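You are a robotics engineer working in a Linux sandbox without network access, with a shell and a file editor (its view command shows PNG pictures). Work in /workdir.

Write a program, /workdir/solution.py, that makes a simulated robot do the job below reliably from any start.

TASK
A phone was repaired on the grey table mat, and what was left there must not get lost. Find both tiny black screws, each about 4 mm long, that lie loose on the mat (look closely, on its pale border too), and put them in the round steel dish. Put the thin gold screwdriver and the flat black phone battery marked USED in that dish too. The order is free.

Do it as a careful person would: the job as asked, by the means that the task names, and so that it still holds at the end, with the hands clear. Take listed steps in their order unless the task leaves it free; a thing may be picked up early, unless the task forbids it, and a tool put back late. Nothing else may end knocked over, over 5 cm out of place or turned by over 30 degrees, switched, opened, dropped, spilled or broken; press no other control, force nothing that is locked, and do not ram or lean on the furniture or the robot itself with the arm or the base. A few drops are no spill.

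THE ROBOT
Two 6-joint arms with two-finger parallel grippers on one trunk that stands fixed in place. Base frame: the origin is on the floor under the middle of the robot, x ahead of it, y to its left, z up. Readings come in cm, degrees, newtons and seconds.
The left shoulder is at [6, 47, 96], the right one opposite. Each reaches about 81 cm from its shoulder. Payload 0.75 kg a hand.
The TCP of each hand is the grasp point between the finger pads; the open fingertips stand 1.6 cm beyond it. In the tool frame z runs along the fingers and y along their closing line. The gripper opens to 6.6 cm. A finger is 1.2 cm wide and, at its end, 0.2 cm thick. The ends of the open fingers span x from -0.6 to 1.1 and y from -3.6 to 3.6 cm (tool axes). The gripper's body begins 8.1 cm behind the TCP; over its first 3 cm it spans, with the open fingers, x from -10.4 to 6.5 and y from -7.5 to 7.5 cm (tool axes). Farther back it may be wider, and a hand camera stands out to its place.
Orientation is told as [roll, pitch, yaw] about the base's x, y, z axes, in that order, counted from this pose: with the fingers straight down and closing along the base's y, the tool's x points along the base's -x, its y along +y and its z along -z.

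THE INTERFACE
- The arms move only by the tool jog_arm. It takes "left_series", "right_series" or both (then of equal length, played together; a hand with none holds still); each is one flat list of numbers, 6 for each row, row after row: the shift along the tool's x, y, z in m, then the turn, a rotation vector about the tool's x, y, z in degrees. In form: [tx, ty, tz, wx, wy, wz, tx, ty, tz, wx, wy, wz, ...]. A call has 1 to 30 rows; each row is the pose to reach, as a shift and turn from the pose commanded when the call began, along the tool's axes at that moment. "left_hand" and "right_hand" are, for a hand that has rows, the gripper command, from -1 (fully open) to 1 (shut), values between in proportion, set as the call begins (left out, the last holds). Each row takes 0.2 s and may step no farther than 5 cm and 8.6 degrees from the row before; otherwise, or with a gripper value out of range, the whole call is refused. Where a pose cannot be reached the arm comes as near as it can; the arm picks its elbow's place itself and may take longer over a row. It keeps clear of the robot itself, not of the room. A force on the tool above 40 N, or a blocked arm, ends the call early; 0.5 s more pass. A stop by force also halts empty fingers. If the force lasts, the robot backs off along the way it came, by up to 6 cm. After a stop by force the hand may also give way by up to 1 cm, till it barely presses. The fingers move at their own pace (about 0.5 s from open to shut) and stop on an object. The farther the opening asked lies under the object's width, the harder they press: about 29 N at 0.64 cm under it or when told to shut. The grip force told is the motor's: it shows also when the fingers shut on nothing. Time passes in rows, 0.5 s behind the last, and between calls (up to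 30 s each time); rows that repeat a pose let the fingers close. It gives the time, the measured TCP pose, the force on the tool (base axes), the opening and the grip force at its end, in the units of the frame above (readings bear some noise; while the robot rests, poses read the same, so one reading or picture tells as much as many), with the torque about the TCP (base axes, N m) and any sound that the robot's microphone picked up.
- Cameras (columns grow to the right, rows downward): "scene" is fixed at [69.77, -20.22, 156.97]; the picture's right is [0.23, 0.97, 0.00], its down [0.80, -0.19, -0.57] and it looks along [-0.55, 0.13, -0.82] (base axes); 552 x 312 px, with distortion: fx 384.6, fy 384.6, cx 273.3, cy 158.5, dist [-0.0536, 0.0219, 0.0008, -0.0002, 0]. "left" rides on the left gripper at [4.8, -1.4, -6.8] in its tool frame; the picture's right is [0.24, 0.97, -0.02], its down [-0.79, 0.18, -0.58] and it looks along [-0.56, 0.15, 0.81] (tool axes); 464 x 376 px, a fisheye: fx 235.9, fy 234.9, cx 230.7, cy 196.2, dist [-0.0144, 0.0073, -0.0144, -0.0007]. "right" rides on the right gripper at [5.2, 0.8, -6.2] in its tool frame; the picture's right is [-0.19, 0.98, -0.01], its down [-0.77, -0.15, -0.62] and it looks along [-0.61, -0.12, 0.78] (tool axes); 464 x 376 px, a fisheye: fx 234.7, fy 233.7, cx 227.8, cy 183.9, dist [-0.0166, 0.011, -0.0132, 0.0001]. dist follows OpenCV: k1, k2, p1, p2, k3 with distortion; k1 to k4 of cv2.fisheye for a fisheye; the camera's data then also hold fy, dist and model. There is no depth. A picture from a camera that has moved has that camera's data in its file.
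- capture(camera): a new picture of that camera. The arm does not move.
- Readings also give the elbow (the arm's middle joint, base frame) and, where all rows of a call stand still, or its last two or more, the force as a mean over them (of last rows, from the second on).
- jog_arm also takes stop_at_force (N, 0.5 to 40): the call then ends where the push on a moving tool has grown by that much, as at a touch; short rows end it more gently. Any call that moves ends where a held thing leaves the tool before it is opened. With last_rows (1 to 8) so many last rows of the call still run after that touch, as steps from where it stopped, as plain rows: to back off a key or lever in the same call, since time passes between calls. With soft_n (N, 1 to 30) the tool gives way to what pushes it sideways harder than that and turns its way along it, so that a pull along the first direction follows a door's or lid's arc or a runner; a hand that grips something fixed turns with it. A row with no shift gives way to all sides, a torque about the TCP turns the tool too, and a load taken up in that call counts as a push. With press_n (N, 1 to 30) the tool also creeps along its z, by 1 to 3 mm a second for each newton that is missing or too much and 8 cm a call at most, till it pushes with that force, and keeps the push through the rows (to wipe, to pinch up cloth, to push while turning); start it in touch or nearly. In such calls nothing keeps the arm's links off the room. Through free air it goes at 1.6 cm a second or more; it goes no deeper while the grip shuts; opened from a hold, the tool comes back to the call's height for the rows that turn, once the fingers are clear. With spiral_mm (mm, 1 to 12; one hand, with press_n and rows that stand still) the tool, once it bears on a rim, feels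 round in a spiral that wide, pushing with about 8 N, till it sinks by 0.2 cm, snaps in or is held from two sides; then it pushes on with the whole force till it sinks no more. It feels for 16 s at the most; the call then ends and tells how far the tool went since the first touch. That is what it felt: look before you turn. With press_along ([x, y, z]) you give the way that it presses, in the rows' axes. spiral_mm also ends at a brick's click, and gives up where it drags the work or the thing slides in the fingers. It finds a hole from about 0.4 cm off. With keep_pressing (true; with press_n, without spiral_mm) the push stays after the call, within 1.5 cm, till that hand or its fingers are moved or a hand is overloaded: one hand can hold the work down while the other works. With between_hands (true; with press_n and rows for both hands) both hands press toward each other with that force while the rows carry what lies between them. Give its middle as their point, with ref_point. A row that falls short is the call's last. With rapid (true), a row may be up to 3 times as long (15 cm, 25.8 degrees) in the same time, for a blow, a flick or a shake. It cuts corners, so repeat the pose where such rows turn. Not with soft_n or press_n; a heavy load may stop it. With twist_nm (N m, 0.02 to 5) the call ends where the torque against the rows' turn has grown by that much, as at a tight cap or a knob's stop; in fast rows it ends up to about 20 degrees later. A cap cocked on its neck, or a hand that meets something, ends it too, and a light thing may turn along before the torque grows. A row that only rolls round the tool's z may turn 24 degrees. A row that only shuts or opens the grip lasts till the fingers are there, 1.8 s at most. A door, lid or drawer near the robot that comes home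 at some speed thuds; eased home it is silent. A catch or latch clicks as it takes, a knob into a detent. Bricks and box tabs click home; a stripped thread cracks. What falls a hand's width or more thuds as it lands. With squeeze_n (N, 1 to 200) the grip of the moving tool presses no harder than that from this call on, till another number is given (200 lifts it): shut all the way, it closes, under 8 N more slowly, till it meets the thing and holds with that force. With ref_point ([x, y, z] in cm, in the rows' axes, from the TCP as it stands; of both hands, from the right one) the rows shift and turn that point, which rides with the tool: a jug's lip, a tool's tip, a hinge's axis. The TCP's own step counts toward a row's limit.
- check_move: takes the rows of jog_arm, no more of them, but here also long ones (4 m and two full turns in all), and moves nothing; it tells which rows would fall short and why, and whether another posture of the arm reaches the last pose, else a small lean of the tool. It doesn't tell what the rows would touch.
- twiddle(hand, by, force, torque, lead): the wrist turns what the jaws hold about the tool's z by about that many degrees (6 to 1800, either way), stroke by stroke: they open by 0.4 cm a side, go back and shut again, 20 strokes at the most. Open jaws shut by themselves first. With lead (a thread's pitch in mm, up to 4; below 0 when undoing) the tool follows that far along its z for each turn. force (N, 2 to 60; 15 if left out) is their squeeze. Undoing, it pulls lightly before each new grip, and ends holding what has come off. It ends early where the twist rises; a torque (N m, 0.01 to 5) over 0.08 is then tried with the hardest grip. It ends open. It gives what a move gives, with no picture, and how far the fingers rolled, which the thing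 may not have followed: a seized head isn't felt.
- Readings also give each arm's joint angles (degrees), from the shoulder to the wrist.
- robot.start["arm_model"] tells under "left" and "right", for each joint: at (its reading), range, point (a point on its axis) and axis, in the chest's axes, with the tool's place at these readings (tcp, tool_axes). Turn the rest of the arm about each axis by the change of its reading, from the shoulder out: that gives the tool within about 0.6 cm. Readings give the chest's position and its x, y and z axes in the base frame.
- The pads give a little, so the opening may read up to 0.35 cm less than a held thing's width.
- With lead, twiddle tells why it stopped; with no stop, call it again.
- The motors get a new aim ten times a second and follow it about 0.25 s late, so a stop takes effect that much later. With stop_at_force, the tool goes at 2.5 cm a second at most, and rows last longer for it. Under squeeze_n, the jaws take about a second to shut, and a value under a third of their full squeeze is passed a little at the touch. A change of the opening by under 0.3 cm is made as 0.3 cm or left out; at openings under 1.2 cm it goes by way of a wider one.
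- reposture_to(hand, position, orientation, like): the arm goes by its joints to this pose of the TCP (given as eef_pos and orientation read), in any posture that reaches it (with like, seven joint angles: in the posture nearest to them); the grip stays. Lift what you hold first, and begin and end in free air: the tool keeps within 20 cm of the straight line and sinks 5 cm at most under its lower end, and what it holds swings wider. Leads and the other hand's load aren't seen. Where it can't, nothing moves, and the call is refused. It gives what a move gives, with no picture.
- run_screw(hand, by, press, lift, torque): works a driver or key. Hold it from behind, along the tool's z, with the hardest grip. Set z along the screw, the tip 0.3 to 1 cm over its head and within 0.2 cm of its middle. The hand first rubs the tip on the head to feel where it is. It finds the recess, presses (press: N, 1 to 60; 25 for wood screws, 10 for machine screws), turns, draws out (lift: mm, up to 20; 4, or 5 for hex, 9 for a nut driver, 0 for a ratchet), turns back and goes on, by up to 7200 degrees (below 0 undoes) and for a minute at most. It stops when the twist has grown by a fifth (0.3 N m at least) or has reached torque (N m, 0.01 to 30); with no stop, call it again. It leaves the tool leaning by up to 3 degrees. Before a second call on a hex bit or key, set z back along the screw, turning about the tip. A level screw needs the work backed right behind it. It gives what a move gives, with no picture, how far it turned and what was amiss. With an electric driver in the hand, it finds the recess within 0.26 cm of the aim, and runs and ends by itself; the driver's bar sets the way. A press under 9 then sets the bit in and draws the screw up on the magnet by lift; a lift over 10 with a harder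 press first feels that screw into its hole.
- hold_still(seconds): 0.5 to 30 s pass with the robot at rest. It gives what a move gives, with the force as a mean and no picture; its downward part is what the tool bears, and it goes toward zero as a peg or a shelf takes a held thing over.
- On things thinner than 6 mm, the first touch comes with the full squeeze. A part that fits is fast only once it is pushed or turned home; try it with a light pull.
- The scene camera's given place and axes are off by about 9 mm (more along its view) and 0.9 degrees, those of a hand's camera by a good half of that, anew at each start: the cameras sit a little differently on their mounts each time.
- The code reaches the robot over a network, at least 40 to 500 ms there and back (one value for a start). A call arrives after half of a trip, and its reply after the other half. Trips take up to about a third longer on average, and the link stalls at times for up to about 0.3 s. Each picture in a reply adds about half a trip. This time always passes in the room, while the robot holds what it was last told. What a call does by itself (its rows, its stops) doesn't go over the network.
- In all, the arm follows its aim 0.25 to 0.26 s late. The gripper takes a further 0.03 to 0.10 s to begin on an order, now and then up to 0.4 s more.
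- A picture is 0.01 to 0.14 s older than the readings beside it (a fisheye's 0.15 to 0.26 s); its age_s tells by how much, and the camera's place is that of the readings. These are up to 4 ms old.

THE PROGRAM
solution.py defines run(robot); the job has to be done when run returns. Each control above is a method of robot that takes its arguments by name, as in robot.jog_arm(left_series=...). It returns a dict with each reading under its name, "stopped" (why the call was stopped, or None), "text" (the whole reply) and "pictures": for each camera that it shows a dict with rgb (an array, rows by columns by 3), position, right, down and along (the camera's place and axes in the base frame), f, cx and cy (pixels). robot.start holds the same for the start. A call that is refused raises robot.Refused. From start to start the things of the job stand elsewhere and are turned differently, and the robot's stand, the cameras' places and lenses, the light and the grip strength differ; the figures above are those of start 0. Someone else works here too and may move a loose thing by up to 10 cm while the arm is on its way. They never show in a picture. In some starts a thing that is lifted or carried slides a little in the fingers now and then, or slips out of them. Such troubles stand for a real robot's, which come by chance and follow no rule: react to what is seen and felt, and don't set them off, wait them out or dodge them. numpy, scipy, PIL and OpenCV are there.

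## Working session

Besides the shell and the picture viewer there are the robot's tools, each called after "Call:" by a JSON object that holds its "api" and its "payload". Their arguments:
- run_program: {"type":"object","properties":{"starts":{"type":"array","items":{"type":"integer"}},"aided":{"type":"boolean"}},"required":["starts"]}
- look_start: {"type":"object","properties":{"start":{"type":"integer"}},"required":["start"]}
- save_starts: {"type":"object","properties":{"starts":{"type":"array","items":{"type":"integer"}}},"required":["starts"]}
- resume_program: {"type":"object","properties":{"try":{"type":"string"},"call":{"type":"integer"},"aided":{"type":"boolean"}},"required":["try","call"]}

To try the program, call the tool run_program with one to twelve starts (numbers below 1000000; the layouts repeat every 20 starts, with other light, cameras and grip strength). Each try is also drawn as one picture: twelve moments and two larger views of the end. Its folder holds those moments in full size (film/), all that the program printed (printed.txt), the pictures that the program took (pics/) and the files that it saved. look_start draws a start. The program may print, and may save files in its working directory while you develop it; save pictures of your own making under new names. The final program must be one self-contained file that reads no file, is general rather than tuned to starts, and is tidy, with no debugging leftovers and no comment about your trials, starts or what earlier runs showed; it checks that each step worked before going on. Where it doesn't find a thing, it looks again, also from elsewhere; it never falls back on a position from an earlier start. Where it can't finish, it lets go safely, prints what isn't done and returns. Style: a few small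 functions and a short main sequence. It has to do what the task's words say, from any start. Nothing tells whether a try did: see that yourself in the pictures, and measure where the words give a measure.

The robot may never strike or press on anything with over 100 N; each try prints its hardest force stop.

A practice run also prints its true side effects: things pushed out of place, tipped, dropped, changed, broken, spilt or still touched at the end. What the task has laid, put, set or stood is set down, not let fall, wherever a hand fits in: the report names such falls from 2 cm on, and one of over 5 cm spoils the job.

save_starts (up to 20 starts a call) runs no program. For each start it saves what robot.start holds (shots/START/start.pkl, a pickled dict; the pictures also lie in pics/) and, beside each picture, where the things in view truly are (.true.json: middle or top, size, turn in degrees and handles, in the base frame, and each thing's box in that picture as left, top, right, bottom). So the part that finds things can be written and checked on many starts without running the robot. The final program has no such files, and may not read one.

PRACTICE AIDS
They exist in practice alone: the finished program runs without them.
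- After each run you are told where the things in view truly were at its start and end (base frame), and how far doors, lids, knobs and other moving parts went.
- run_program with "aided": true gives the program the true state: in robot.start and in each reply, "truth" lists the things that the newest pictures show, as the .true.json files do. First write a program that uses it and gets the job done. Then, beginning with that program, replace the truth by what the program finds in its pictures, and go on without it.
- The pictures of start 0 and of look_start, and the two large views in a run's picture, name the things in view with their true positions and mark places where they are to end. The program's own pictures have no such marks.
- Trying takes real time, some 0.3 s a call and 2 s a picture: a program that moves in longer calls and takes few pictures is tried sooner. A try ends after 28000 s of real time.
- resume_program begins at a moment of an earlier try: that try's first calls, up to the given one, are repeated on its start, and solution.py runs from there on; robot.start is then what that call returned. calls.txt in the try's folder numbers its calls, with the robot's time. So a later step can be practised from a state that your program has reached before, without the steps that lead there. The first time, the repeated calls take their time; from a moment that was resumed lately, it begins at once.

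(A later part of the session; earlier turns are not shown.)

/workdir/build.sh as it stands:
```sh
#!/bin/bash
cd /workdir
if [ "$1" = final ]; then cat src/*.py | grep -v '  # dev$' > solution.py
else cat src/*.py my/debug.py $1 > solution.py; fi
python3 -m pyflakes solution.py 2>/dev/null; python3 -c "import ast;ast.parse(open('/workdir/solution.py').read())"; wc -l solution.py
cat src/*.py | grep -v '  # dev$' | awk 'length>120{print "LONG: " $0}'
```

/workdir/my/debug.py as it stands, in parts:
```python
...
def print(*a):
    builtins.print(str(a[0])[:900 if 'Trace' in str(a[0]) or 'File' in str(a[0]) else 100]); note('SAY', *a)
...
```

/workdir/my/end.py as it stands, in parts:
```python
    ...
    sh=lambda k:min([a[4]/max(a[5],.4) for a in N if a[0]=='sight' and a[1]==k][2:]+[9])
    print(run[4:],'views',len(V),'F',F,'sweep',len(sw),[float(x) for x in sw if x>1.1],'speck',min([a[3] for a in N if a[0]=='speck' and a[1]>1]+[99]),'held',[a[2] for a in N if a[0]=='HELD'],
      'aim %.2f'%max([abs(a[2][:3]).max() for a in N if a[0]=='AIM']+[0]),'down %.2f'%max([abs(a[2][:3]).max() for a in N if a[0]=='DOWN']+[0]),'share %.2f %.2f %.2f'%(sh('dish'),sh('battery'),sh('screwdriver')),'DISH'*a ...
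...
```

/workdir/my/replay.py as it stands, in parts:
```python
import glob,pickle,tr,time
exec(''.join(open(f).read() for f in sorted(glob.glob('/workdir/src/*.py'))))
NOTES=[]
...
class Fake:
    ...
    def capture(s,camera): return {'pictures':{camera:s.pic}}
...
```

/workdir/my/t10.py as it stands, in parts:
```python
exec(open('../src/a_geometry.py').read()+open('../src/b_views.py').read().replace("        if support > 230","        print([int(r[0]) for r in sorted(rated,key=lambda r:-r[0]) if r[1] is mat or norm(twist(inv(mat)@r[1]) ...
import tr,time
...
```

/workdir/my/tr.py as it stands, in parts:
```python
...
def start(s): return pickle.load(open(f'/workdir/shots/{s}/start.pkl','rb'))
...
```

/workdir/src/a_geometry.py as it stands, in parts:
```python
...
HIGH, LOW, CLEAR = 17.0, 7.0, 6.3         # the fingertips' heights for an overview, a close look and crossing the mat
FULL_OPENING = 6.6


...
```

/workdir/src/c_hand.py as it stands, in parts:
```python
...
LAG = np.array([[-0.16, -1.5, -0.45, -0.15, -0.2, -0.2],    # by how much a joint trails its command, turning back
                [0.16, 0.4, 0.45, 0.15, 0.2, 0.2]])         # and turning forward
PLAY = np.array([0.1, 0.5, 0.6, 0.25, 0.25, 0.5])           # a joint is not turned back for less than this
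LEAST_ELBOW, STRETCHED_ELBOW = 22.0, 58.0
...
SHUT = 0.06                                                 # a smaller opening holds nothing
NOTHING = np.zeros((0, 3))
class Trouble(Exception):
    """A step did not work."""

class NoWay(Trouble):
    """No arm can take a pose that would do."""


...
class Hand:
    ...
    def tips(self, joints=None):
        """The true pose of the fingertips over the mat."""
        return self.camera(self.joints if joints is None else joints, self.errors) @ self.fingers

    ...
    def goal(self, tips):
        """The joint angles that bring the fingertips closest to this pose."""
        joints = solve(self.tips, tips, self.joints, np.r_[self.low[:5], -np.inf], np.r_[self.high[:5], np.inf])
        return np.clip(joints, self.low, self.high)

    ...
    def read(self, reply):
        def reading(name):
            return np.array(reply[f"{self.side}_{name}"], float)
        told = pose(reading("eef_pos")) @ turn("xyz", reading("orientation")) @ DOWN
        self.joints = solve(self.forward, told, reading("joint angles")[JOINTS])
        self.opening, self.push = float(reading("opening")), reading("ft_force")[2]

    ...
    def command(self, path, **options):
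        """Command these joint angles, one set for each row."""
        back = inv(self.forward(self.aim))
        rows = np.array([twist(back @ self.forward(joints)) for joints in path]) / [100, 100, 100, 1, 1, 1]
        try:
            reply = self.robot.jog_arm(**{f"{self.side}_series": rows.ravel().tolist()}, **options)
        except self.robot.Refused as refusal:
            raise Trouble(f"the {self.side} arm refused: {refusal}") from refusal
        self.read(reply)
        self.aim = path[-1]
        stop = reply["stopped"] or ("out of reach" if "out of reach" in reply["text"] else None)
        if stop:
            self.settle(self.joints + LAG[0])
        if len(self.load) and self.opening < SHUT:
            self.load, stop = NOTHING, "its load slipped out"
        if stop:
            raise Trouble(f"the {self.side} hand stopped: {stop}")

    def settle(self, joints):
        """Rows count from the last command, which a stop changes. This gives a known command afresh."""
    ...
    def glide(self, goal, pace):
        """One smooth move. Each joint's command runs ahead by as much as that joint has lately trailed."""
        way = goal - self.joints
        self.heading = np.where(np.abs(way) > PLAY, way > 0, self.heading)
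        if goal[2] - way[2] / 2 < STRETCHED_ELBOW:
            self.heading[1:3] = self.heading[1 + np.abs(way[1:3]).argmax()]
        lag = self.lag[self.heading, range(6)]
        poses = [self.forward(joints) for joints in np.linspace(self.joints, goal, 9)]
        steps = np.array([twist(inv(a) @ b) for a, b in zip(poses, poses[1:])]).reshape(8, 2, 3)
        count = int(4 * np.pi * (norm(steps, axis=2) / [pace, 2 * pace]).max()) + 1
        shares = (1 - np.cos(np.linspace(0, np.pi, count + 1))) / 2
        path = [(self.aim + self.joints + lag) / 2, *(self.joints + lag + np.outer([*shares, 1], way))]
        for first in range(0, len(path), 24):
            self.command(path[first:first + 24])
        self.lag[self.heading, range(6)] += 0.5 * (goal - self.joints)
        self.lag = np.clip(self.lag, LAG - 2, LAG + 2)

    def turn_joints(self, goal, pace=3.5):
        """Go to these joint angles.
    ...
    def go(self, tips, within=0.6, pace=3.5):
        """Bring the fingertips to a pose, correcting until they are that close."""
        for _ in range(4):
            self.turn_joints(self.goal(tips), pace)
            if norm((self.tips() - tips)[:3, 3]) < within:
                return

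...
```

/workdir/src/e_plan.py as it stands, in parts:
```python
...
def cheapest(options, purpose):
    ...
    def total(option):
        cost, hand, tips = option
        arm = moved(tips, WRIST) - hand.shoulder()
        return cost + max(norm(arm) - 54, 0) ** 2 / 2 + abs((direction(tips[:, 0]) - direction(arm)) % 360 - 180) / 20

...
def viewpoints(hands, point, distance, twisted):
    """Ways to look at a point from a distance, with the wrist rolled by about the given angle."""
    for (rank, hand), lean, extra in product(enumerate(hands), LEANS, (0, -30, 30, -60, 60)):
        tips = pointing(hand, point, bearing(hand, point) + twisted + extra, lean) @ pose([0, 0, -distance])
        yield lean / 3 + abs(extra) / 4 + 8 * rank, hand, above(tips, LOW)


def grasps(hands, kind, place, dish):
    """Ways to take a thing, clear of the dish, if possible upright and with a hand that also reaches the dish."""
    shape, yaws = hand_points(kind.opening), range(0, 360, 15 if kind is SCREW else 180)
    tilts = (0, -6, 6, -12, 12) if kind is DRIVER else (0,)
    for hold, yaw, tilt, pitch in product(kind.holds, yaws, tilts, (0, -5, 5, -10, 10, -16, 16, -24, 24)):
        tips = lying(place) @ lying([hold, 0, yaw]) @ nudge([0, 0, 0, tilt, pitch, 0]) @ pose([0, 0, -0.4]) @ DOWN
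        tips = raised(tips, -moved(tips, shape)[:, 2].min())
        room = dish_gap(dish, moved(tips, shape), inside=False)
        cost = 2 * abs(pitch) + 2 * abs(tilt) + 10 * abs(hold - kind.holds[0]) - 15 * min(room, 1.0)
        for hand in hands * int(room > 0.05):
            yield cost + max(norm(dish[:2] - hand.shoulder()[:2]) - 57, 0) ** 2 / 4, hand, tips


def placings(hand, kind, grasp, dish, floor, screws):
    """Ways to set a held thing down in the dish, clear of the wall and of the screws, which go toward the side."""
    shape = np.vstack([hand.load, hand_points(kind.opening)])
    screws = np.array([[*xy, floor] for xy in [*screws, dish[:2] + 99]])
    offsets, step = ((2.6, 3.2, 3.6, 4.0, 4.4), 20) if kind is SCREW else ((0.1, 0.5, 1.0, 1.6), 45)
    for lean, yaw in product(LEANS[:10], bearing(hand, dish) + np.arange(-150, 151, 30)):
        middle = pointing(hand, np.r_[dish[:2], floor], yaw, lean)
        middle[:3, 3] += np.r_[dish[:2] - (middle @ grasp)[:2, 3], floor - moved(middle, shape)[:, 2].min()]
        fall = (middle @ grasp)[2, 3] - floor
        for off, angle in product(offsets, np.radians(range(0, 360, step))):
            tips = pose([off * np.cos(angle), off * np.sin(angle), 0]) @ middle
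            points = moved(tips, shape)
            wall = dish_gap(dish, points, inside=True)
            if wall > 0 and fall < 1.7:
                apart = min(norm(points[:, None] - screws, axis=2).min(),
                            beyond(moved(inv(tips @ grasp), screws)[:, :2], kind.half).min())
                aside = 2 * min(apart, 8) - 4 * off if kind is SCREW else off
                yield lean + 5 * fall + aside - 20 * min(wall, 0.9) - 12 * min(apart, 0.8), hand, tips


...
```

```bash
cd /workdir && python3 - <<'E'
def sub(p,*pairs):
    p='/workdir/src/'+p; s=open(p).read()
    for a,b in pairs:
        assert s.count(a)==1,(p,a); s=s.replace(a,b)
    open(p,'w').write(s)
sub('c_hand.py',
('''        self.lag[self.heading, range(6)] += 0.5 * (goal - self.joints)
        self.lag = np.clip(self.lag, LAG - 2, LAG + 2)
''','''        self.lag[self.heading, range(6)] += 0.5 * (goal - self.joints) * ((way > 0) == self.heading)
        self.lag = np.clip(self.lag, LAG - LAG_SPREAD, LAG + LAG_SPREAD)
'''),
('''PLAY = np''','''LAG_SPREAD = np.array([0.6, 1.8, 0.8, 0.8, 0.8, 1.0])
PLAY = np'''),
('''        if stop:
            self.settle(self.joints + LAG[0])
        if len(self.load) and self.opening < SHUT:
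            self.load, stop = NOTHING, "its load slipped out"
        if stop:
            raise Trouble(f"the {self.side} hand stopped: {stop}")
''','''        if stop:
            self.settle(self.joints + LAG[0])
        if len(self.load) and self.opening < SHUT:
            self.load = NOTHING
            raise Trouble(f"the {self.side} hand has lost what it held")
        if stop:
            raise Stopped(f"the {self.side} arm: {stop}")
'''),
('''class NoWay(''','''class Stopped(Trouble):
    """The robot ended a move early."""


class NoWay('''),
('''        for _ in range(4):
            self.turn_joints(self.goal(tips), pace)
''','''        for tries_left in range(3, -1, -1):
            try:
                self.turn_joints(self.goal(tips), pace)
            except Stopped:    # over all things and with the arm stretched, it is the friction that stops it
                if not (tries_left and self.joints[2] < STRETCHED_ELBOW and self.tips()[2, 3] > DISH_TOP):
                    raise
'''))
sub('a_geometry.py',('FULL_OPENING = 6.6\n','DISH_TOP = 4.8                            # nothing on the mat is taller\nFULL_OPENING = 6.6\n'))
sub('e_plan.py',
('max(norm(arm) - 54, 0) ** 2 / 2','max(norm(arm) - 53.5, 0) ** 2'),
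('cost = 2 * abs(pitch) + 2 * abs(tilt) +','cost = abs(pitch) + pitch ** 2 / 10 + 2.5 * abs(tilt) +'),
('yield lean + 5 * fall','yield lean / 2 + lean ** 2 / 40 + 5 * fall'),
('yield lean / 3 + abs(extra) / 4 + 8 * rank','yield lean / 2 + abs(extra) / 4 + 12 * rank'))
sub('e_plan.py',('''                yield lean / 2 + lean ** 2 / 40 + 5 * fall + aside - 20 * min(wall, 0.9) - 12 * min(apart, 0.8), hand, tips
''','''                room = 20 * min(wall, 0.9) + 12 * min(apart, 0.8)
                yield lean / 2 + lean ** 2 / 40 + 5 * fall + aside - room, hand, tips
'''))
E
cat > my/sub.py <<'E'
def sub(p,*pairs):
    p='/workdir/src/'+p; s=open(p).read()
    for a,b in pairs:
        assert s.count(a)==1,(p,a); s=s.replace(a,b)
    open(p,'w').write(s)
E
sed -i 's/\[float(x) for x in sw if x>1.1\]/[round(float(x),2) for x in sw if x>1.1]/' my/end.py; ./build.sh
```

```text
1076 solution.py
```

Call:
{"api": "run_program", "payload": {"starts": [20,22,10,11,32,15,17,39], "aided": true}}

```text
start 20: the program ran to its end; ended at 1053 s after 750 calls; force stops 0; side effects: none; picture: runs/011_start20/film.png
truly, at the start (base frame, cm): steel parts dish middle [34.0, -8.2, 79.1], turned -139.0 degrees; precision screwdriver middle [35.7, 12.3, 77.2], turned 28.0 degrees; used phone battery middle [40.3, -24.0, 77.0], turned 77.0 degrees; table mat middle [44.2, 1.0, 76.7], turned -94.0 degrees; red glasses middle [44.3, 22.0, 78.7], turned -63.0 degrees; red glasses left arm middle [44.7, 21.8, 77.4], turned to -0.0 degrees (shut 0.0, open 84.0); green phone middle [55.5, -3.0, 77.3], turned 174.0 degrees; red glasses right arm middle [44.5, 22.6, 77.2], turned to -0.0 degrees (shut 0.0, open 84.0); black glasses middle [51.4, 19.9, 78.6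], turned -50.0 degrees; black glasses left arm middle [52.0, 19.8, 77.4], turned to -0.0 degrees (shut 0.0, open 84.0); black glasses right arm middle [51.6, 20.6, 77.2], turned to -0.0 degrees (shut 0.0, open 84.0); charging plug middle [68.6, -29.1, 77.0], turned 30.0 degrees; white charging lead middle [74.6, -39.8, 77.2]
truly, at the end (base frame, cm): steel parts dish middle [34.0, -8.2, 79.1], turned -139.0 degrees; precision screwdriver middle [33.0, -7.7, 79.1], turned 117.0 degrees; used phone battery middle [33.9, -7.3, 78.5], turned 145.0 degrees; red glasses middle [44.3, 22.0, 78.7], turned -63.0 degrees; red glasses right arm middle [44.5, 22.6, 77.2], turned to -0.0 degrees (shut 0.0, open 84.0); red glasses left arm middle [44.7, 21.8, 77.4], turned to -0.0 degrees (shut 0.0, open 84.0); black glasses middle [51.4, 19.9, 78.6], turned -50.0 degrees; black glasses right arm middle [51.6, 20.6, 77.2], turned to -0.0 degrees (shut 0.0, open 84.0)
truly, parts that move: red glasses left arm turns from 0 (shut) to 84 (open) degrees: -0 at the start, -0 to -0 on the way, -0 at the end; red glasses right arm turns from 0 (shut) to 84 (open) degrees: -0 at the start, -0 to -0 on the way, -0 at the end; black glasses left arm turns from 0 (shut) to 84 (open) degrees: -0 at the start, -0 to -0 on the way, -0 at the end; black glasses right arm turns from 0 (shut) to 84 (open) degrees: -0 at the start, -0 to -0 on the way, -0 at the end; screwdriver swivel cap turns from 0 (shut) to 360 (open) degrees: 0 at the start, -3.2 to 0 on the way, -3.2 at the end; phone volume rocker turns from 0 (shut) to 3 (open) degrees: 0 at the start, 0 to 0 on the way, 0 at the end; phone power button slides from 0 (shut) to 1 (open) mm: -0 at the start, -0 to -0 on the way, -0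 at the end; spray button slides from 0 (shut) to 5 (open) mm: -0 at the start, -0 to -0 on the way, -0 at the end
the screw is no longer where it was seen
a screw was not found
the screw is no longer where it was seen
a screw was not found
the fingers did not get the screw
the fingers did not get the screw
a screw was not found
Not done: screw

start 22: the program ran to its end; ended at 475 s after 316 calls; force stops 0; side effects: none; picture: runs/011_start22/film.png
truly, at the start (base frame, cm): steel parts dish middle [44.9, -9.3, 79.3], turned 141.0 degrees; precision screwdriver middle [38.5, 12.8, 77.4], turned -57.0 degrees; used phone battery middle [34.2, -24.6, 77.2], turned 88.0 degrees; screwdriver swivel cap middle [33.9, 9.9, 77.4], turned to -0.0 degrees (shut 0.0, open 360.0); table mat middle [49.4, 1.5, 76.9], turned -95.0 degrees; red glasses middle [49.7, 22.5, 78.9], turned -64.0 degrees; red glasses left arm middle [50.1, 22.2, 77.6], turned to -0.0 degrees (shut 0.0, open 84.0); red glasses right arm middle [50.0, 23.1, 77.5], turned to -0.0 degrees (shut 0.0, open 84.0); black glasses middle [56.8, 20.3, 78.9], turned -51.0 degrees; black glasses left arm middle [57.4, 20.2, 77.6], turned to -0.0 degrees (shut 0.0, open 84.0); black glasses right arm middle [57.0, 21.0, 77.5], turned to -0.0 degrees (shut 0.0, open 84.0); green phone middle [60.7, -2.6, 77.5], turned 173.0 degrees
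truly, at the end (base frame, cm): steel parts dish middle [44.9, -9.3, 79.3], turned 141.0 degrees; precision screwdriver middle [45.3, -7.8, 78.9], turned -86.0 degrees; used phone battery middle [45.4, -9.1, 79.4], turned 135.0 degrees; red glasses middle [49.7, 22.5, 78.9], turned -64.0 degrees; red glasses right arm middle [50.0, 23.1, 77.5], turned to -0.0 degrees (shut 0.0, open 84.0); red glasses left arm middle [50.1, 22.2, 77.6], turned to -0.0 degrees (shut 0.0, open 84.0)
truly, parts that move: screwdriver swivel cap turns from 0 (shut) to 360 (open) degrees: -0 at the start, -12 to -0 on the way, -10.2 at the end; red glasses left arm turns from 0 (shut) to 84 (open) degrees: -0 at the start, -0 to -0 on the way, -0 at the end; red glasses right arm turns from 0 (shut) to 84 (open) degrees: -0 at the start, -0 to -0 on the way, -0 at the end; black glasses left arm turns from 0 (shut) to 84 (open) degrees: -0 at the start, -0 to -0 on the way, -0 at the end; black glasses right arm turns from 0 (shut) to 84 (open) degrees: -0 at the start, -0 to -0 on the way, -0 at the end; phone volume rocker turns from 0 (shut) to 3 (open) degrees: 0 at the start, 0 to 0 on the way, 0 at the end; phone power button slides from 0 (shut) to 1 (open) mm: -0 at the start, -0 to -0 on the way, -0 at the end; glasses case lid turns from 0 (shut) to 95 (open) degrees: -0 at the start, -0 to -0 on the way, -0 at the end
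the battery was not found
All four things are in the dish.

start 10: the program ran to its end; ended at 1235 s after 804 calls; force stops 0; side effects: used phone battery was let fall 4 cm into its place; picture: runs/011_start10/film.png
truly, at the start (base frame, cm): steel parts dish middle [44.5, -0.9, 80.0], turned 5.0 degrees; precision screwdriver middle [40.2, 18.7, 78.3], turned -178.0 degrees; used phone battery middle [47.6, -16.8, 78.1], turned 9.0 degrees; table mat middle [50.5, 5.5, 77.8], turned -94.0 degrees; red glasses middle [50.7, 26.5, 79.7], turned -63.0 degrees; red glasses left arm middle [51.1, 26.3, 78.5], turned to -0.0 degrees (shut 0.0, open 84.0); red glasses right arm middle [50.9, 27.1, 78.4], turned to -0.0 degrees (shut 0.0, open 84.0); black glasses middle [57.8, 24.3, 79.7], turned -50.0 degrees; black glasses left arm middle [58.4, 24.3, 78.5], turned to -0.0 degrees (shut 0.0, open 84.0); black glasses right arm middle [58.0, 25.0, 78.3], turned to -0.0 degrees (shut 0.0, open 84.0); green phone middle [61.8, 1.4, 78.4], turned 173.0 degrees
truly, at the end (base frame, cm): steel parts dish middle [44.5, -0.9, 80.0], turned 4.0 degrees; precision screwdriver middle [44.7, -0.9, 80.2], turned -144.0 degrees; used phone battery middle [45.9, -2.3, 79.5], turned -57.0 degrees; red glasses middle [50.7, 26.5, 79.7], turned -64.0 degrees; red glasses right arm middle [51.0, 27.1, 78.4], turned to -0.0 degrees (shut 0.0, open 84.0); red glasses left arm middle [51.1, 26.3, 78.5], turned to -0.0 degrees (shut 0.0, open 84.0); black glasses middle [57.9, 24.3, 79.7], turned -50.0 degrees; black glasses right arm middle [58.1, 25.0, 78.3], turned to -0.0 degrees (shut 0.0, open 84.0)
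truly, parts that move: red glasses left arm turns from 0 (shut) to 84 (open) degrees: -0 at the start, -0 to -0 on the way, -0 at the end; red glasses right arm turns from 0 (shut) to 84 (open) degrees: -0 at the start, -0 to -0 on the way, -0 at the end; black glasses left arm turns from 0 (shut) to 84 (open) degrees: -0 at the start, -0 to -0 on the way, -0 at the end; black glasses right arm turns from 0 (shut) to 84 (open) degrees: -0 at the start, -0 to -0 on the way, -0 at the end; screwdriver swivel cap turns from 0 (shut) to 360 (open) degrees: -0 at the start, -0 to 15.1 on the way, 13.2 at the end; phone volume rocker turns from 0 (shut) to 3 (open) degrees: -0 at the start, -0 to -0 on the way, 0 at the end; phone power button slides from 0 (shut) to 1 (open) mm: -0 at the start, -0 to -0 on the way, -0 at the end; glasses case lid turns from 0 (shut) to 95 (open) degrees: -0 at the start, -0 to -0 on the way, -0 at the end
the screw is not seen where it was set down
there is no way to take the screw
the battery is no longer where it was seen
the right hand has lost what it held
the left hand touched nothing
the left hand touched nothing
the left hand touched nothing
the left hand touched nothing
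the left hand touched nothing
a screw was not found
a screw was not found
Not done: screw

start 11: the program ran to its end; ended at 1355 s after 687 calls; force stops 0; side effects: tiny screw was let fall 3 cm into its place; picture: runs/011_start11/film.png
truly, at the start (base frame, cm): steel parts dish middle [38.9, 2.9, 80.0], turned -136.0 degrees; precision screwdriver middle [39.1, 15.6, 78.4], turned -110.0 degrees; used phone battery middle [35.9, -20.1, 78.2], turned -44.0 degrees; screwdriver swivel cap middle [34.0, 17.4, 78.4], turned to -0.0 degrees (shut 0.0, open 360.0); table mat middle [48.9, 5.3, 77.9], turned -88.0 degrees; red glasses middle [46.7, 26.2, 79.8], turned -57.0 degrees; red glasses left arm middle [47.2, 26.0, 78.6], turned to -0.0 degrees (shut 0.0, open 84.0); red glasses right arm middle [46.9, 26.8, 78.4], turned to -0.0 degrees (shut 0.0, open 84.0); black glasses middle [54.1, 24.9, 79.9], turned -44.0 degrees; green phone middle [60.7, 2.6, 78.5], turned -180.0 degrees; black glasses left arm middle [54.7, 24.9, 78.6], turned to -0.0 degrees (shut 0.0, open 84.0); black glasses right arm middle [54.2, 25.7, 78.4], turned to -0.0 degrees (shut 0.0, open 84.0)
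truly, at the end (base frame, cm): steel parts dish middle [38.9, 2.9, 80.0], turned -136.0 degrees; precision screwdriver middle [39.1, 2.8, 80.1], turned -143.0 degrees; used phone battery middle [38.6, 3.2, 79.5], turned -31.0 degrees; red glasses middle [46.7, 26.2, 79.8], turned -57.0 degrees; red glasses right arm middle [46.9, 26.8, 78.4], turned to -0.0 degrees (shut 0.0, open 84.0); red glasses left arm middle [47.2, 26.0, 78.6], turned to -0.0 degrees (shut 0.0, open 84.0); black glasses middle [54.1, 24.9, 79.9], turned -44.0 degrees; black glasses right arm middle [54.2, 25.7, 78.4], turned to -0.0 degrees (shut 0.0, open 84.0); black glasses left arm middle [54.7, 24.9, 78.6], turned to -0.0 degrees (shut 0.0, open 84.0)
truly, parts that move: screwdriver swivel cap turns from 0 (shut) to 360 (open) degrees: -0 at the start, -1.5 to -0 on the way, -1.5 at the end; red glasses left arm turns from 0 (shut) to 84 (open) degrees: -0 at the start, -0 to -0 on the way, -0 at the end; red glasses right arm turns from 0 (shut) to 84 (open) degrees: -0 at the start, -0 to -0 on the way, -0 at the end; black glasses left arm turns from 0 (shut) to 84 (open) degrees: -0 at the start, -0 to -0 on the way, -0 at the end; black glasses right arm turns from 0 (shut) to 84 (open) degrees: -0 at the start, -0 to -0 on the way, -0 at the end; phone volume rocker turns from 0 (shut) to 3 (open) degrees: 0 at the start, 0 to 0 on the way, 0 at the end; phone power button slides from 0 (shut) to 1 (open) mm: -0 at the start, -0 to -0 on the way, -0 at the end; glasses case lid turns from 0 (shut) to 95 (open) degrees: -0 at the start, -0 to -0 on the way, -0 at the end
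the dish was not found
the battery is no longer where it was seen
the right hand has lost what it held
the right hand has lost what it held
the screw is no longer where it was seen
the fingers did not get the screw
the screw is no longer where it was seen
a screw was not found
a screw was not found
Not done: screw

start 32: the program ran to its end; ended at 417 s after 272 calls; force stops 0; side effects: none; picture: runs/011_start32/film.png
truly, at the start (base frame, cm): steel parts dish middle [57.2, -49.9, 78.6], turned 59.0 degrees; precision screwdriver middle [62.6, -37.3, 76.9], turned 102.0 degrees; used phone battery middle [51.3, -64.0, 76.7], turned 154.0 degrees
truly, at the end (base frame, cm): steel parts dish middle [57.2, -49.9, 78.6], turned 60.0 degrees; precision screwdriver middle [56.8, -50.3, 78.7], turned 117.0 degrees; used phone battery middle [57.3, -50.3, 78.1], turned 146.0 degrees; table mat middle [63.9, -52.9, 76.4], turned -132.0 degrees
truly, parts that move: red glasses left arm turns from 0 (shut) to 84 (open) degrees: -0 at the start, -0 to -0 on the way, -0 at the end; red glasses right arm turns from 0 (shut) to 84 (open) degrees: -0 at the start, -0 to -0 on the way, -0 at the end; black glasses left arm turns from 0 (shut) to 84 (open) degrees: -0 at the start, -0 to -0 on the way, -0 at the end; black glasses right arm turns from 0 (shut) to 84 (open) degrees: -0 at the start, -0 to -0 on the way, -0 at the end; screwdriver swivel cap turns from 0 (shut) to 360 (open) degrees: -0 at the start, -0 to 0.3 on the way, 0.3 at the end; phone volume rocker turns from 0 (shut) to 3 (open) degrees: -0 at the start, -0 to -0 on the way, 0 at the end; phone power button slides from 0 (shut) to 1 (open) mm: -0 at the start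, -0 to -0 on the way, -0 at the end; glasses case lid turns from 0 (shut) to 95 (open) degrees: -0 at the start, -0 to -0 on the way, -0 at the end
All four things are in the dish.

start 15: the program ran to its end; ended at 383 s after 265 calls; force stops 0; side effects: none; picture: runs/011_start15/film.png
truly, at the start (base frame, cm): steel parts dish middle [50.8, -59.1, 78.6], turned -86.0 degrees; precision screwdriver middle [64.5, -44.2, 76.7], turned -136.0 degrees; used phone battery middle [40.9, -72.2, 76.5], turned -125.0 degrees; table mat middle [63.1, -60.1, 76.2], turned -139.0 degrees
truly, at the end (base frame, cm): steel parts dish middle [50.9, -59.1, 78.6], turned -87.0 degrees; precision screwdriver middle [51.1, -59.4, 78.5], turned -135.0 degrees; used phone battery middle [51.1, -59.2, 78.0], turned -106.0 degrees
truly, parts that move: black glasses left arm turns from 0 (shut) to 84 (open) degrees: -0 at the start, -0 to -0 on the way, -0 at the end; black glasses right arm turns from 0 (shut) to 84 (open) degrees: -0 at the start, -0 to -0 on the way, -0 at the end; red glasses left arm turns from 0 (shut) to 84 (open) degrees: -0 at the start, -0 to -0 on the way, -0 at the end; red glasses right arm turns from 0 (shut) to 84 (open) degrees: -0 at the start, -0 to -0 on the way, -0 at the end; screwdriver swivel cap turns from 0 (shut) to 360 (open) degrees: -0 at the start, -0.8 to -0 on the way, -0.8 at the end; phone volume rocker turns from 0 (shut) to 3 (open) degrees: 0 at the start, 0 to 0 on the way, 0 at the end; phone power button slides from 0 (shut) to 1 (open) mm: -0 at the start, -0 to -0 on the way, -0 at the end; glasses case lid turns from 0 (shut) to 95 (open) degrees: -0 at the start, -0 to -0 on the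 way, -0 at the end
All four things are in the dish.

start 17: the program ran to its end; ended at 422 s after 270 calls; force stops 0; side effects: none; picture: runs/011_start17/film.png
truly, at the start (base frame, cm): steel parts dish middle [41.9, -2.9, 78.8], turned -117.0 degrees; precision screwdriver middle [35.1, 16.8, 77.2], turned 64.0 degrees; used phone battery middle [43.1, -19.2, 76.9], turned 10.0 degrees; screwdriver swivel cap middle [40.0, 14.4, 77.2], turned to 0.0 degrees (shut 0.0, open 360.0); table mat middle [48.1, 7.4, 76.7], turned -85.0 degrees; red glasses middle [44.9, 28.2, 78.6], turned -54.0 degrees; red glasses left arm middle [45.4, 28.0, 77.4], turned to -0.0 degrees (shut 0.0, open 84.0); red glasses right arm middle [45.0, 28.8, 77.2], turned to -0.0 degrees (shut 0.0, open 84.0); black glasses middle [52.3, 27.2, 78.6], turned -41.0 degrees; black glasses left arm middle [52.9, 27.3, 77.3], turned to -0.0 degrees (shut 0.0, open 84.0); black glasses right arm middle [52.4, 27.9, 77.2], turned to -0.0 degrees (shut 0.0, open 84.0); green phone middle [59.9, 5.2, 77.3], turned -177.0 degrees
truly, at the end (base frame, cm): steel parts dish middle [41.8, -2.9, 78.8], turned -118.0 degrees; precision screwdriver middle [40.5, -1.1, 78.9], turned -56.0 degrees; used phone battery middle [41.2, -2.4, 78.3], turned -40.0 degrees; red glasses middle [44.9, 28.2, 78.6], turned -54.0 degrees; red glasses right arm middle [45.1, 28.8, 77.2], turned to -0.0 degrees (shut 0.0, open 84.0); red glasses left arm middle [45.4, 28.0, 77.4], turned to -0.0 degrees (shut 0.0, open 84.0); black glasses middle [52.3, 27.2, 78.6], turned -41.0 degrees; black glasses right arm middle [52.4, 28.0, 77.2], turned to -0.0 degrees (shut 0.0, open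 84.0); black glasses left arm middle [52.9, 27.3, 77.3], turned to -0.0 degrees (shut 0.0, open 84.0); glasses case lid middle [68.0, 47.9, 79.8], turned to -0.0 degrees (shut 0.0, open 95.0)
truly, parts that move: screwdriver swivel cap turns from 0 (shut) to 360 (open) degrees: 0 at the start, 0 to 0 on the way, -0 at the end; red glasses left arm turns from 0 (shut) to 84 (open) degrees: -0 at the start, -0 to -0 on the way, -0 at the end; red glasses right arm turns from 0 (shut) to 84 (open) degrees: -0 at the start, -0 to -0 on the way, -0 at the end; black glasses left arm turns from 0 (shut) to 84 (open) degrees: -0 at the start, -0 to -0 on the way, -0 at the end; black glasses right arm turns from 0 (shut) to 84 (open) degrees: -0 at the start, -0 to -0 on the way, -0 at the end; glasses case lid turns from 0 (shut) to 95 (open) degrees: -0 at the start, -0 to -0 on the way, -0 at the end; phone power button slides from 0 (shut) to 1 (open) mm: -0 at the start, -0 to -0 on the way, -0 at the end; phone volume rocker turns from 0 (shut) to 3 (open) degrees: 0 at the start, 0 to 0 on the way, 0 at the end
the screwdriver is no longer where it was seen
All four things are in the dish.

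start 39: the program ran to its end; ended at 512 s after 299 calls; force stops 0; side effects: none; picture: runs/011_start39/film.png
truly, at the start (base frame, cm): steel parts dish middle [40.8, -6.9, 80.0], turned 14.0 degrees; precision screwdriver middle [35.5, 8.6, 78.3], turned -24.0 degrees; used phone battery middle [32.0, -24.9, 78.1], turned -33.0 degrees; screwdriver swivel cap middle [33.3, 3.6, 78.3], turned to -0.0 degrees (shut 0.0, open 360.0); table mat middle [45.6, -0.7, 77.8], turned -95.0 degrees; red glasses middle [46.1, 20.3, 79.9], turned -64.0 degrees; red glasses left arm middle [46.5, 20.1, 78.6], turned to -0.0 degrees (shut 0.0, open 84.0); red glasses right arm middle [46.3, 20.9, 78.4], turned to -0.0 degrees (shut 0.0, open 84.0); black glasses middle [53.2, 18.1, 79.8], turned -51.0 degrees; black glasses left arm middle [53.7, 18.0, 78.5], turned to -0.0 degrees (shut 0.0, open 84.0); black glasses right arm middle [53.4, 18.8, 78.4], turned to -0.0 degrees (shut 0.0, open 84.0); green phone middle [56.9, -4.9, 78.4], turned 173.0 degrees; black pry stick middle [69.6, -11.1, 78.1], turned -97.0 degrees
truly, at the end (base frame, cm): steel parts dish middle [40.7, -6.7, 80.0], turned 12.0 degrees; precision screwdriver middle [41.4, -6.5, 79.7], turned -85.0 degrees; used phone battery middle [36.8, -15.2, 80.6], turned -65.0 degrees; red glasses middle [46.1, 20.3, 79.9], turned -64.0 degrees; red glasses right arm middle [46.4, 20.9, 78.4], turned to -0.0 degrees (shut 0.0, open 84.0); red glasses left arm middle [46.6, 20.1, 78.6], turned to -0.0 degrees (shut 0.0, open 84.0)
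truly, parts that move: screwdriver swivel cap turns from 0 (shut) to 360 (open) degrees: -0 at the start, -17.7 to -0 on the way, -6 at the end; red glasses left arm turns from 0 (shut) to 84 (open) degrees: -0 at the start, -0 to -0 on the way, -0 at the end; red glasses right arm turns from 0 (shut) to 84 (open) degrees: -0 at the start, -0 to -0 on the way, -0 at the end; black glasses left arm turns from 0 (shut) to 84 (open) degrees: -0 at the start, -0 to -0 on the way, -0 at the end; black glasses right arm turns from 0 (shut) to 84 (open) degrees: -0 at the start, -0 to -0 on the way, -0 at the end; phone volume rocker turns from 0 (shut) to 3 (open) degrees: -0 at the start, -0 to -0 on the way, 0 at the end; glasses case lid turns from 0 (shut) to 95 (open) degrees: -0 at the start, -0 to -0 on the way, -0 at the end; phone power button slides from 0 (shut) to 1 (open) mm: -0 at the start, -0 to -0 on the way, -0 at the end
the right hand has lost what it held
the battery was not found
the battery was not found
the battery was not found
Not done: battery
```

```bash
cd /workdir; cd my; python3 end.py 011 | cut -c1-220; for s in 10 11; do echo == $s; grep -E "^(SAY|AIM|HELD|DOWN|PLACED|DISH|STOP|SOUND|speck 2)|sweep.* [1-9]\.[0-9]* \[" ../runs/011_start$s/trace.txt | cut -c1-90 | head -24; done
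```

```text
start10 views 190 F 30 sweep 120 [1.77, 4.95, 1.3, 1.43, 1.31] speck 0.65 held [0.21, 0.21, 5.4, 0.69, 0.69] aim 0.10 down 0.92 share 0.52 0.01 0.76   
start11 views 189 F 32 sweep 112 [4.61, 1.22, 5.14, 2.23, 3.26, 2.87, 1.38, 1.56] speck 0.99 held [0.32, 0.22, 5.36, 0.68, 0.18] aim 0.23 down 0.29 share 0.38 0.13 0.66   
start15 views 51 F 36 sweep 9 [3.68, 3.66] speck 2.31 held [0.14, 0.2, 5.41, 0.71] aim 0.26 down 0.44 share 0.51 0.81 0.66   
start17 views 54 F 28 sweep 8 [1.13, 2.23, 2.8] speck 0.95 held [0.31, 0.2, 5.38, 0.7] aim 0.24 down 0.21 share 0.49 0.85 0.00   
start20 views 267 F 33 sweep 207 [3.18, 2.78, 1.96, 1.24, 3.21, 1.11] speck 0.84 held [0.26, 5.38, 0.69] aim 0.13 down 0.16 share 0.44 0.70 0.68   
start22 views 72 F 35 sweep 17 [2.03, 4.11] speck 1.74 held [0.2, 0.29, 0.7, 5.39] aim 0.11 down 0.76 share 0.54 0.52 0.68   
start32 views 54 F 33 sweep 5 [1.11, 5.58, 2.35] speck 1.05 held [0.35, 0.22, 5.39, 0.7] aim 0.31 down 0.35 share 0.54 0.86 0.67   
start39 views 71 F 28 sweep 4 [3.36, 3.47] speck 3.71 held [0.3, 0.32, 5.37, 0.7] aim 0.09 down 0.31 share 0.56 0.27 0.67   
== 10
sweep 40 1.77 [-14.2 -25.9]
speck 2 0.144 9.45 [-14.18 -25.92]
speck 2 0.238 11.17 [-14.22 -25.92]
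AIM screw [-0.05 -0.08  0.08  0.03  0.09 -0.16]
HELD screw 0.21
DOWN screw [ 0.03 -0.06 -0.07  0.58  0.09 -0.27] 0.21
speck 2 0.056 0.94 [ -7.61 -11.11]
PLACED screw [ -7.42 -10.92   1.4 ] None
SAY the screw is not seen where it was set down
sweep 49 4.95 [-17.2 -19.4]
speck 2 0.21 15.24 [-17.19 -19.27]
speck 2 0.297 11.88 [-17.16 -19.23]
AIM screw [-0.02  0.03 -0.09  0.21 -0.21  0.05]
HELD screw 0.21
DOWN screw [ 0.04 -0.05 -0.42 -0.    0.1   0.44] 0.21
speck 2 0.32 4.55 [ -6.93 -11.11]
PLACED screw [ -7.44 -10.92   1.75] [ -6.91 -11.08  -5.63   1.43]
sweep 41 1.3 [ 12.6 -10.7]
speck 2 0.336 1.83 [ 11.93 -10.38]
SAY there is no way to take the screw
SAY the battery is no longer where it was seen
AIM battery [ 0.03  0.02  0.08  0.23 -0.42  0.09]
HELD battery 5.4
STOP jog_arm stopped in row 10 (right hand): the held thing left the tool; the commanded p
== 11
sweep 49 4.61 [-15.5 -17.1]
speck 2 0.122 7.29 [-15.58 -17.1 ]
speck 2 0.183 8.6 [-15.52 -17.05]
AIM screw [ 0.06 -0.02 -0.04 -0.46  0.48 -0.14]
HELD screw 0.32
DOWN screw [-0.01 -0.03 -0.13 -0.06 -0.05 -0.07] 0.32
speck 2 0.197 5.1 [-11.98  -5.54]
PLACED screw [-12.14  -5.84   1.44] [-11.99  -5.53   9.29   1.37]
sweep 47 1.05 [-11.  -13.5]
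sweep 46 1.05 [-11.  -13.5]
sweep 45 1.22 [-11.  -13.7]
speck 2 0.047 2.58 [-11.03 -13.6 ]
speck 2 0.063 2.25 [-11.06 -13.64]
AIM screw [ 0.03  0.01 -0.02 -0.81 -0.16 -0.21]
HELD screw 0.22
SAY the dish was not found
STOP jog_arm stopped in row 13 (right hand): the held thing left the tool; the commanded p
SAY the battery is no longer where it was seen
AIM battery [ 0.07 -0.07 -0.05  0.59  0.01 -0.05]
HELD battery 5.36
STOP jog_arm stopped in row 5 (right hand): the held thing left the tool; the commanded po
SAY the right hand has lost what it held
AIM screwdriver [ 0.11  0.15  0.01  0.26  0.02 -0.51]
HELD screwdriver 0.68
```

View /workdir/my/a.png

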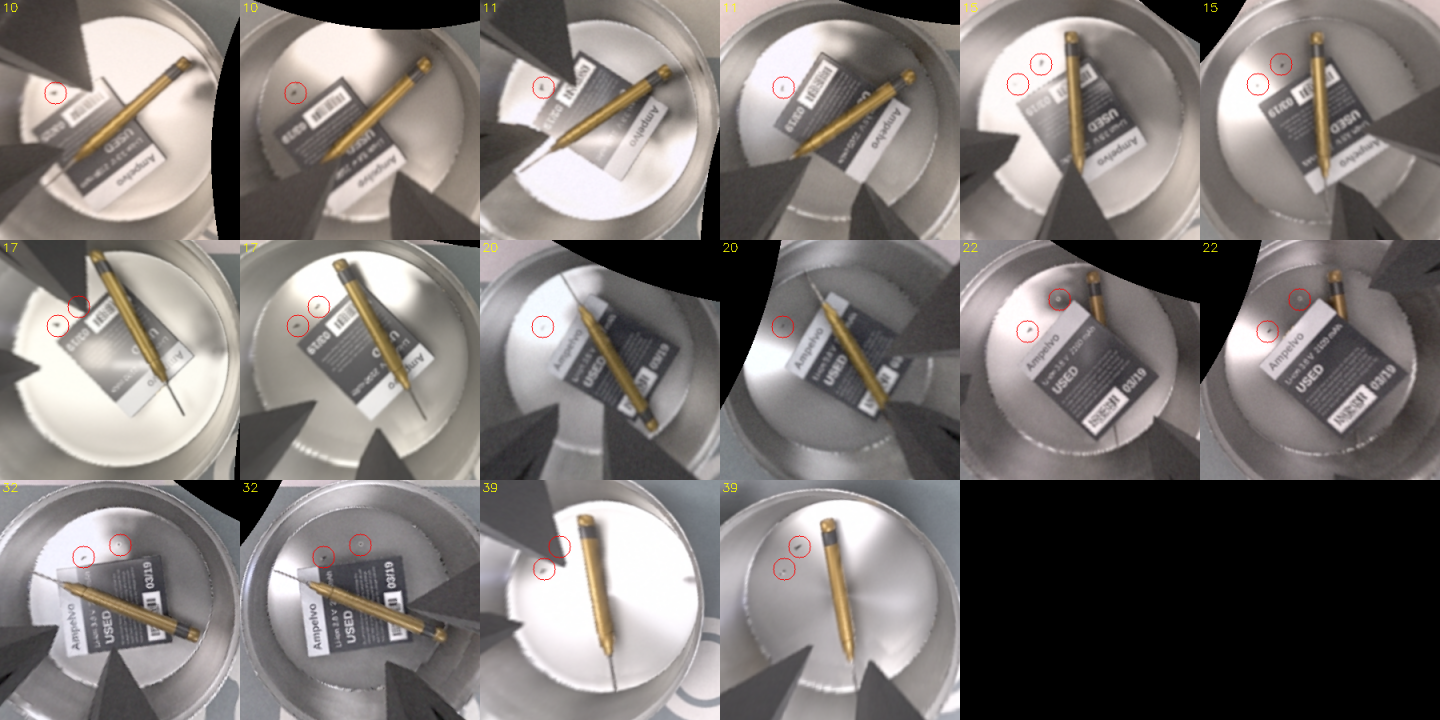

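```bash
cd /workdir && for s in 10 11 39; do echo == $s; grep -E "^    call|^AIM|^STOP" runs/011_start$s/trace.txt | sed -n '/AIM battery/,/STOP/p' | head -14 | sed 's/lag \[[^]]*\]//' | cut -c1-90; done; echo; grep -E "^    call|^AIM|^STOP|^SAY" runs/011_start10/trace.txt | grep -m1 -B5 "touched nothing" | sed 's/lag \[[^]]*\]//'; grep -c . runs/011_start39/trace.txt; grep -A12 -m1 "lost what" runs/011_start39/trace.txt | grep view; grep -B3 -A14 -m2 "HELD screw" runs/011_start11/trace.txt | grep -E "view|sight" | tail -3;  grep -E "view|dish" runs/011_start11/trace.txt | sed -n '/sight dish 1.* 0.[0-9]* 0.[0-9]*$/,$p' | grep -B24 -m1 "not found" | grep -v view | cut -c1-70
```

```text
== 10
AIM battery [ 0.03  0.02  0.08  0.23 -0.42  0.09]
    call235 t356 r n2 [  6.4  -21.09  -0.08] tilt 0  el 47 fz 4.7 F 9 op 5.4 G
    call236 t358 r n5 [  6.36 -21.03   0.6 ] tilt 1  el 46 fz -7.8 F 15 op 5.4 
    call237 t360 r n5 [  6.27 -21.08   1.83] tilt 1  el 46 fz -8.2 F 10 op 5.4 
    call238 t362 r n8 [  6.24 -21.14   5.73] tilt 1  el 42 fz -8.9 F 9 op 5.4 
    call239 t364 r n6 [  5.06 -18.85   6.79] tilt 2  el 42 fz -6.2 F 8 op 5.4 
    call240 t365 r n4 [  4.88 -18.84   5.38] tilt 1  el 44 fz 5.3 F 11 op 5.4 
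    call241 t368 r n9 [  2.27 -14.21   8.74] tilt 6  el 43 fz -3.8 F 17 op 5.4 
    call242 t370 r n6 [  1.59 -14.75   4.72] tilt 4  el 50 fz 2.8 F 16 op 5.4 
STOP jog_arm stopped in row 10 (right hand): the held thing left the tool; the commanded p
== 11
AIM battery [ 0.07 -0.07 -0.05  0.59  0.01 -0.05]
    call189 t366 r n2 [ -8.96 -19.48   0.03] tilt 0  el 87 fz 11.4 F 11 op 5.36 G
    call190 t368 r n5 [ -9.03 -19.59   0.6 ] tilt 1  el 87 fz -8.1 F 19 op 5.36 
    call191 t369 r n4 [ -9.29 -19.87   0.52] tilt 1  el 87 fz -9.1 F 11 op 5.36 
    call192 t371 r n4 [ -9.35 -19.93   0.59] tilt 1  el 87 fz -7.7 F 10 op 5.36 
    call193 t373 r n4 [ -9.13 -19.61   0.91] tilt 1  el 86 fz -7.8 F 8 op 5.36 
    call194 t375 r n5 [ -9.17 -19.57   2.34] tilt 1  el 86 fz -9.4 F 10 op 5.36 
    call195 t377 r n7 [ -9.21 -19.6    5.77] tilt 1  el 84 fz -9.1 F 9 op 5.36 
    call196 t382 r n16 [-9.5  -4.27  5.55] tilt 10  el 58 fz 0.0 F 25 op 5.36 
    call197 t384 r n6 [-10.24  -2.32   7.55] tilt 12  el 54 fz -9.0 F 11 op 5.36 
    call198 t386 r n5 [-10.15  -1.91   5.65] tilt 12  el 54 fz 5.3 F 7 op 5.36 
    call200 t388 r n4 [-10.11  -2.03   4.57] tilt 12  el 56 fz 5.9 F 9 op 5.36 
STOP jog_arm stopped in row 5 (right hand): the held thing left the tool; the commanded po
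== 39
AIM battery [-0.05 -0.03 -0.08  0.34  0.03 -0.17]
    call148 t225 r n2 [-11.44 -25.29   0.04] tilt 0  el 121 fz 13.2 F 17 op 5.4 G
    call149 t227 r n5 [-11.52 -25.47   0.9 ] tilt 0  el 121 fz -10.5 F 13 op 5.37 
    call150 t229 r n5 [-11.61 -25.73   2.53] tilt 0  el 121 fz -9.2 F 13 op 5.37 
    call151 t231 r n6 [-11.53 -25.6    5.03] tilt 1  el 120 fz -10.7 F 11 op 5.37 
STOP jog_arm stopped in row 15 (right hand): the held thing left the tool; the commanded p

    call305 t472 l n1 [-6.01 -5.79  2.1 ] tilt 12  el 58 fz 7.1 F 9 op 0.69 
    call306 t473 l n1 [-6.01 -5.82  2.01] tilt 12  el 58 fz 6.7 F 7 op 0.69 
    call307 t474 l n1 [-5.97 -5.82  1.84] tilt 12  el 58 fz 6.6 F 7 op 0.69 
    call308 t475 l n1 [-5.97 -5.82  1.81] tilt 12  el 58 fz 7.5 F 9 op 0.69 
    call309 t476 l n1 [-5.95 -5.85  1.72] tilt 12  el 58 fz 6.9 F 8 op 0.69 
SAY the left hand touched nothing
407
  view29 call158 right m119 corr [ 0.03 -0.02 -0.02] ff True
  view30 call160 right m107 corr [ 0.01  0.02 -0.02] ff True
  view31 call162 right m168 corr [ 0.03 -0.01 -0.02] ff True
  view25 call113 right m65 corr [-0.02  0.05  0.01] ff True
  view26 call116 right m40 corr [-0.05 -0.   -0.  ] ff True
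  view27 call118 right m95 corr [ 0.01  0.02 -0.  ] ff True
sight dish 1 [-10.11  -2.01   7.48   3.7 ] 0.17 0.45
locate dish 2 [-10.1  -2.1] 0.28
locate dish 1 [-9.9 -2.1] 0.29
locate dish 1 [-9.7 -1.9] 0.24
locate dish 1 [ 9.7 -6.7] 0.15
locate dish 1 [ -8.3 -17.5] 0.17
locate dish 1 [ 9.5 -0.9] 0.15
locate dish 1 [11.3 -7.7] 0.12
SAY the dish was not found
```

```bash
cd /workdir && grep -B1 "HELD battery" runs/010_start3/trace.txt runs/011_start17/trace.txt | cut -c1-60; sed -n '193,194p' runs/011_start11/calls.txt | cut -c1-100; cat > solution.py <<'E'
def run(robot):
    side = 'right'; out = []
    t0 = robot.start['time_s']
    for i in range(40):
        y = 0.01 * (-1) ** i
        r = robot.jog_arm(**{side + '_series': [0, y / 2, 0, 0, 0, 0] + [0, y, 0, 0, 0, 0] * 8})
        if i % 4 == 0 or r['stopped']:
            c = robot.capture(camera=side)
            b = [t for t in c['truth'] if t['name'] == 'used phone battery']
            if b: out.append('%.0fs dz%.2f tilt%s' % (r['time_s'] - t0, r[side + '_eef_pos'][2] - b[0]['centre'][2], b[0].get('tilt')))
        if r['stopped']: break
    print(' | '.join(out), r['stopped'], r[side + '_opening'], r[side + '_finger_force'])
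E
```

```text
runs/010_start3/trace.txt-    call170 t238 r n5 [  2.36 -23.
runs/010_start3/trace.txt:HELD battery 5.4
--
runs/011_start17/trace.txt-    call160 t242 r n4 [ -7.32 -26
runs/011_start17/trace.txt:HELD battery 5.38
193 372.8 s jog_arm
194 375.0 s jog_arm
```

Call:
{"api": "resume_program", "payload": {"try": "011_start11", "call": 193, "aided": true}}

```text
start 11: the program ran to its end; ended at 489 s after 50 calls; force stops 0; side effects: old battery is still touched; screw was dropped, not set down; tiny screw was let fall 6 cm into its place; picture: runs/012_start11/film.png
truly, at the start (base frame, cm): steel parts dish middle [38.9, 2.9, 80.0], turned -136.0 degrees; precision screwdriver middle [39.1, 15.6, 78.4], turned -110.0 degrees; used phone battery middle [35.9, -20.1, 78.2], turned -44.0 degrees; screwdriver swivel cap middle [34.0, 17.4, 78.4], turned to -0.0 degrees (shut 0.0, open 360.0); table mat middle [48.9, 5.3, 77.9], turned -88.0 degrees; red glasses middle [46.7, 26.2, 79.8], turned -57.0 degrees; red glasses left arm middle [47.2, 26.0, 78.6], turned to -0.0 degrees (shut 0.0, open 84.0); red glasses right arm middle [46.9, 26.8, 78.4], turned to -0.0 degrees (shut 0.0, open 84.0); black glasses middle [54.1, 24.9, 79.9], turned -44.0 degrees; green phone middle [60.7, 2.6, 78.5], turned -180.0 degrees; black glasses left arm middle [54.7, 24.9, 78.6], turned to -0.0 degrees (shut 0.0, open 84.0); black glasses right arm middle [54.2, 25.7, 78.4], turned to -0.0 degrees (shut 0.0, open 84.0)
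truly, at the end (base frame, cm): steel parts dish middle [38.9, 2.9, 80.0], turned -136.0 degrees; precision screwdriver middle [39.2, 15.6, 78.4], turned -110.0 degrees; used phone battery middle [40.4, -14.1, 79.3], turned -43.0 degrees; phone volume rocker middle [56.7, -1.9, 78.5], turned to 0.0 degrees (shut 0.0, open 3.0); table mat middle [49.0, 5.3, 77.9], turned -88.0 degrees; green phone middle [60.7, 2.6, 78.5], turned -180.0 degrees; red glasses middle [46.7, 26.2, 79.8], turned -57.0 degrees; red glasses right arm middle [46.9, 26.8, 78.4], turned to -0.0 degrees (shut 0.0, open 84.0); charging plug middle [79.3, -18.3, 78.1], turned 54.0 degrees; red glasses left arm middle [47.2, 26.0, 78.6], turned to -0.0 degrees (shut 0.0, open 84.0); black pry stick middle [78.5, -2.4, 78.1], turned -95.0 degrees; black glasses middle [54.1, 24.9, 79.9], turned -44.0 degrees; black glasses left arm middle [54.7, 24.9, 78.6], turned to -0.0 degrees (shut 0.0, open 84.0); black glasses right arm middle [54.2, 25.7, 78.4], turned to -0.0 degrees (shut 0.0, open 84.0); small dust brush middle [86.0, -11.1, 78.2], turned 121.0 degrees
truly, parts that move: screwdriver swivel cap turns from 0 (shut) to 360 (open) degrees: -0 at the start, -0 to -0 on the way, -0 at the end; red glasses left arm turns from 0 (shut) to 84 (open) degrees: -0 at the start, -0 to -0 on the way, -0 at the end; red glasses right arm turns from 0 (shut) to 84 (open) degrees: -0 at the start, -0 to -0 on the way, -0 at the end; black glasses left arm turns from 0 (shut) to 84 (open) degrees: -0 at the start, -0 to -0 on the way, -0 at the end; black glasses right arm turns from 0 (shut) to 84 (open) degrees: -0 at the start, -0 to -0 on the way, -0 at the end; phone volume rocker turns from 0 (shut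) to 3 (open) degrees: 0 at the start, 0 to 0 on the way, 0 at the end
3s dz1.47 tilt0 | 14s dz1.50 tilt0 | 26s dz1.44 tilt0 | 37s dz1.41 tilt0 | 49s dz1.43 tilt0 | 61s dz1.44 tilt0 | 72s dz1.42 tilt0 | 84s dz1.45 tilt0 | 95s dz1.44 tilt0 | 107s dz1.45 tilt0 None 5.36 33.0
```

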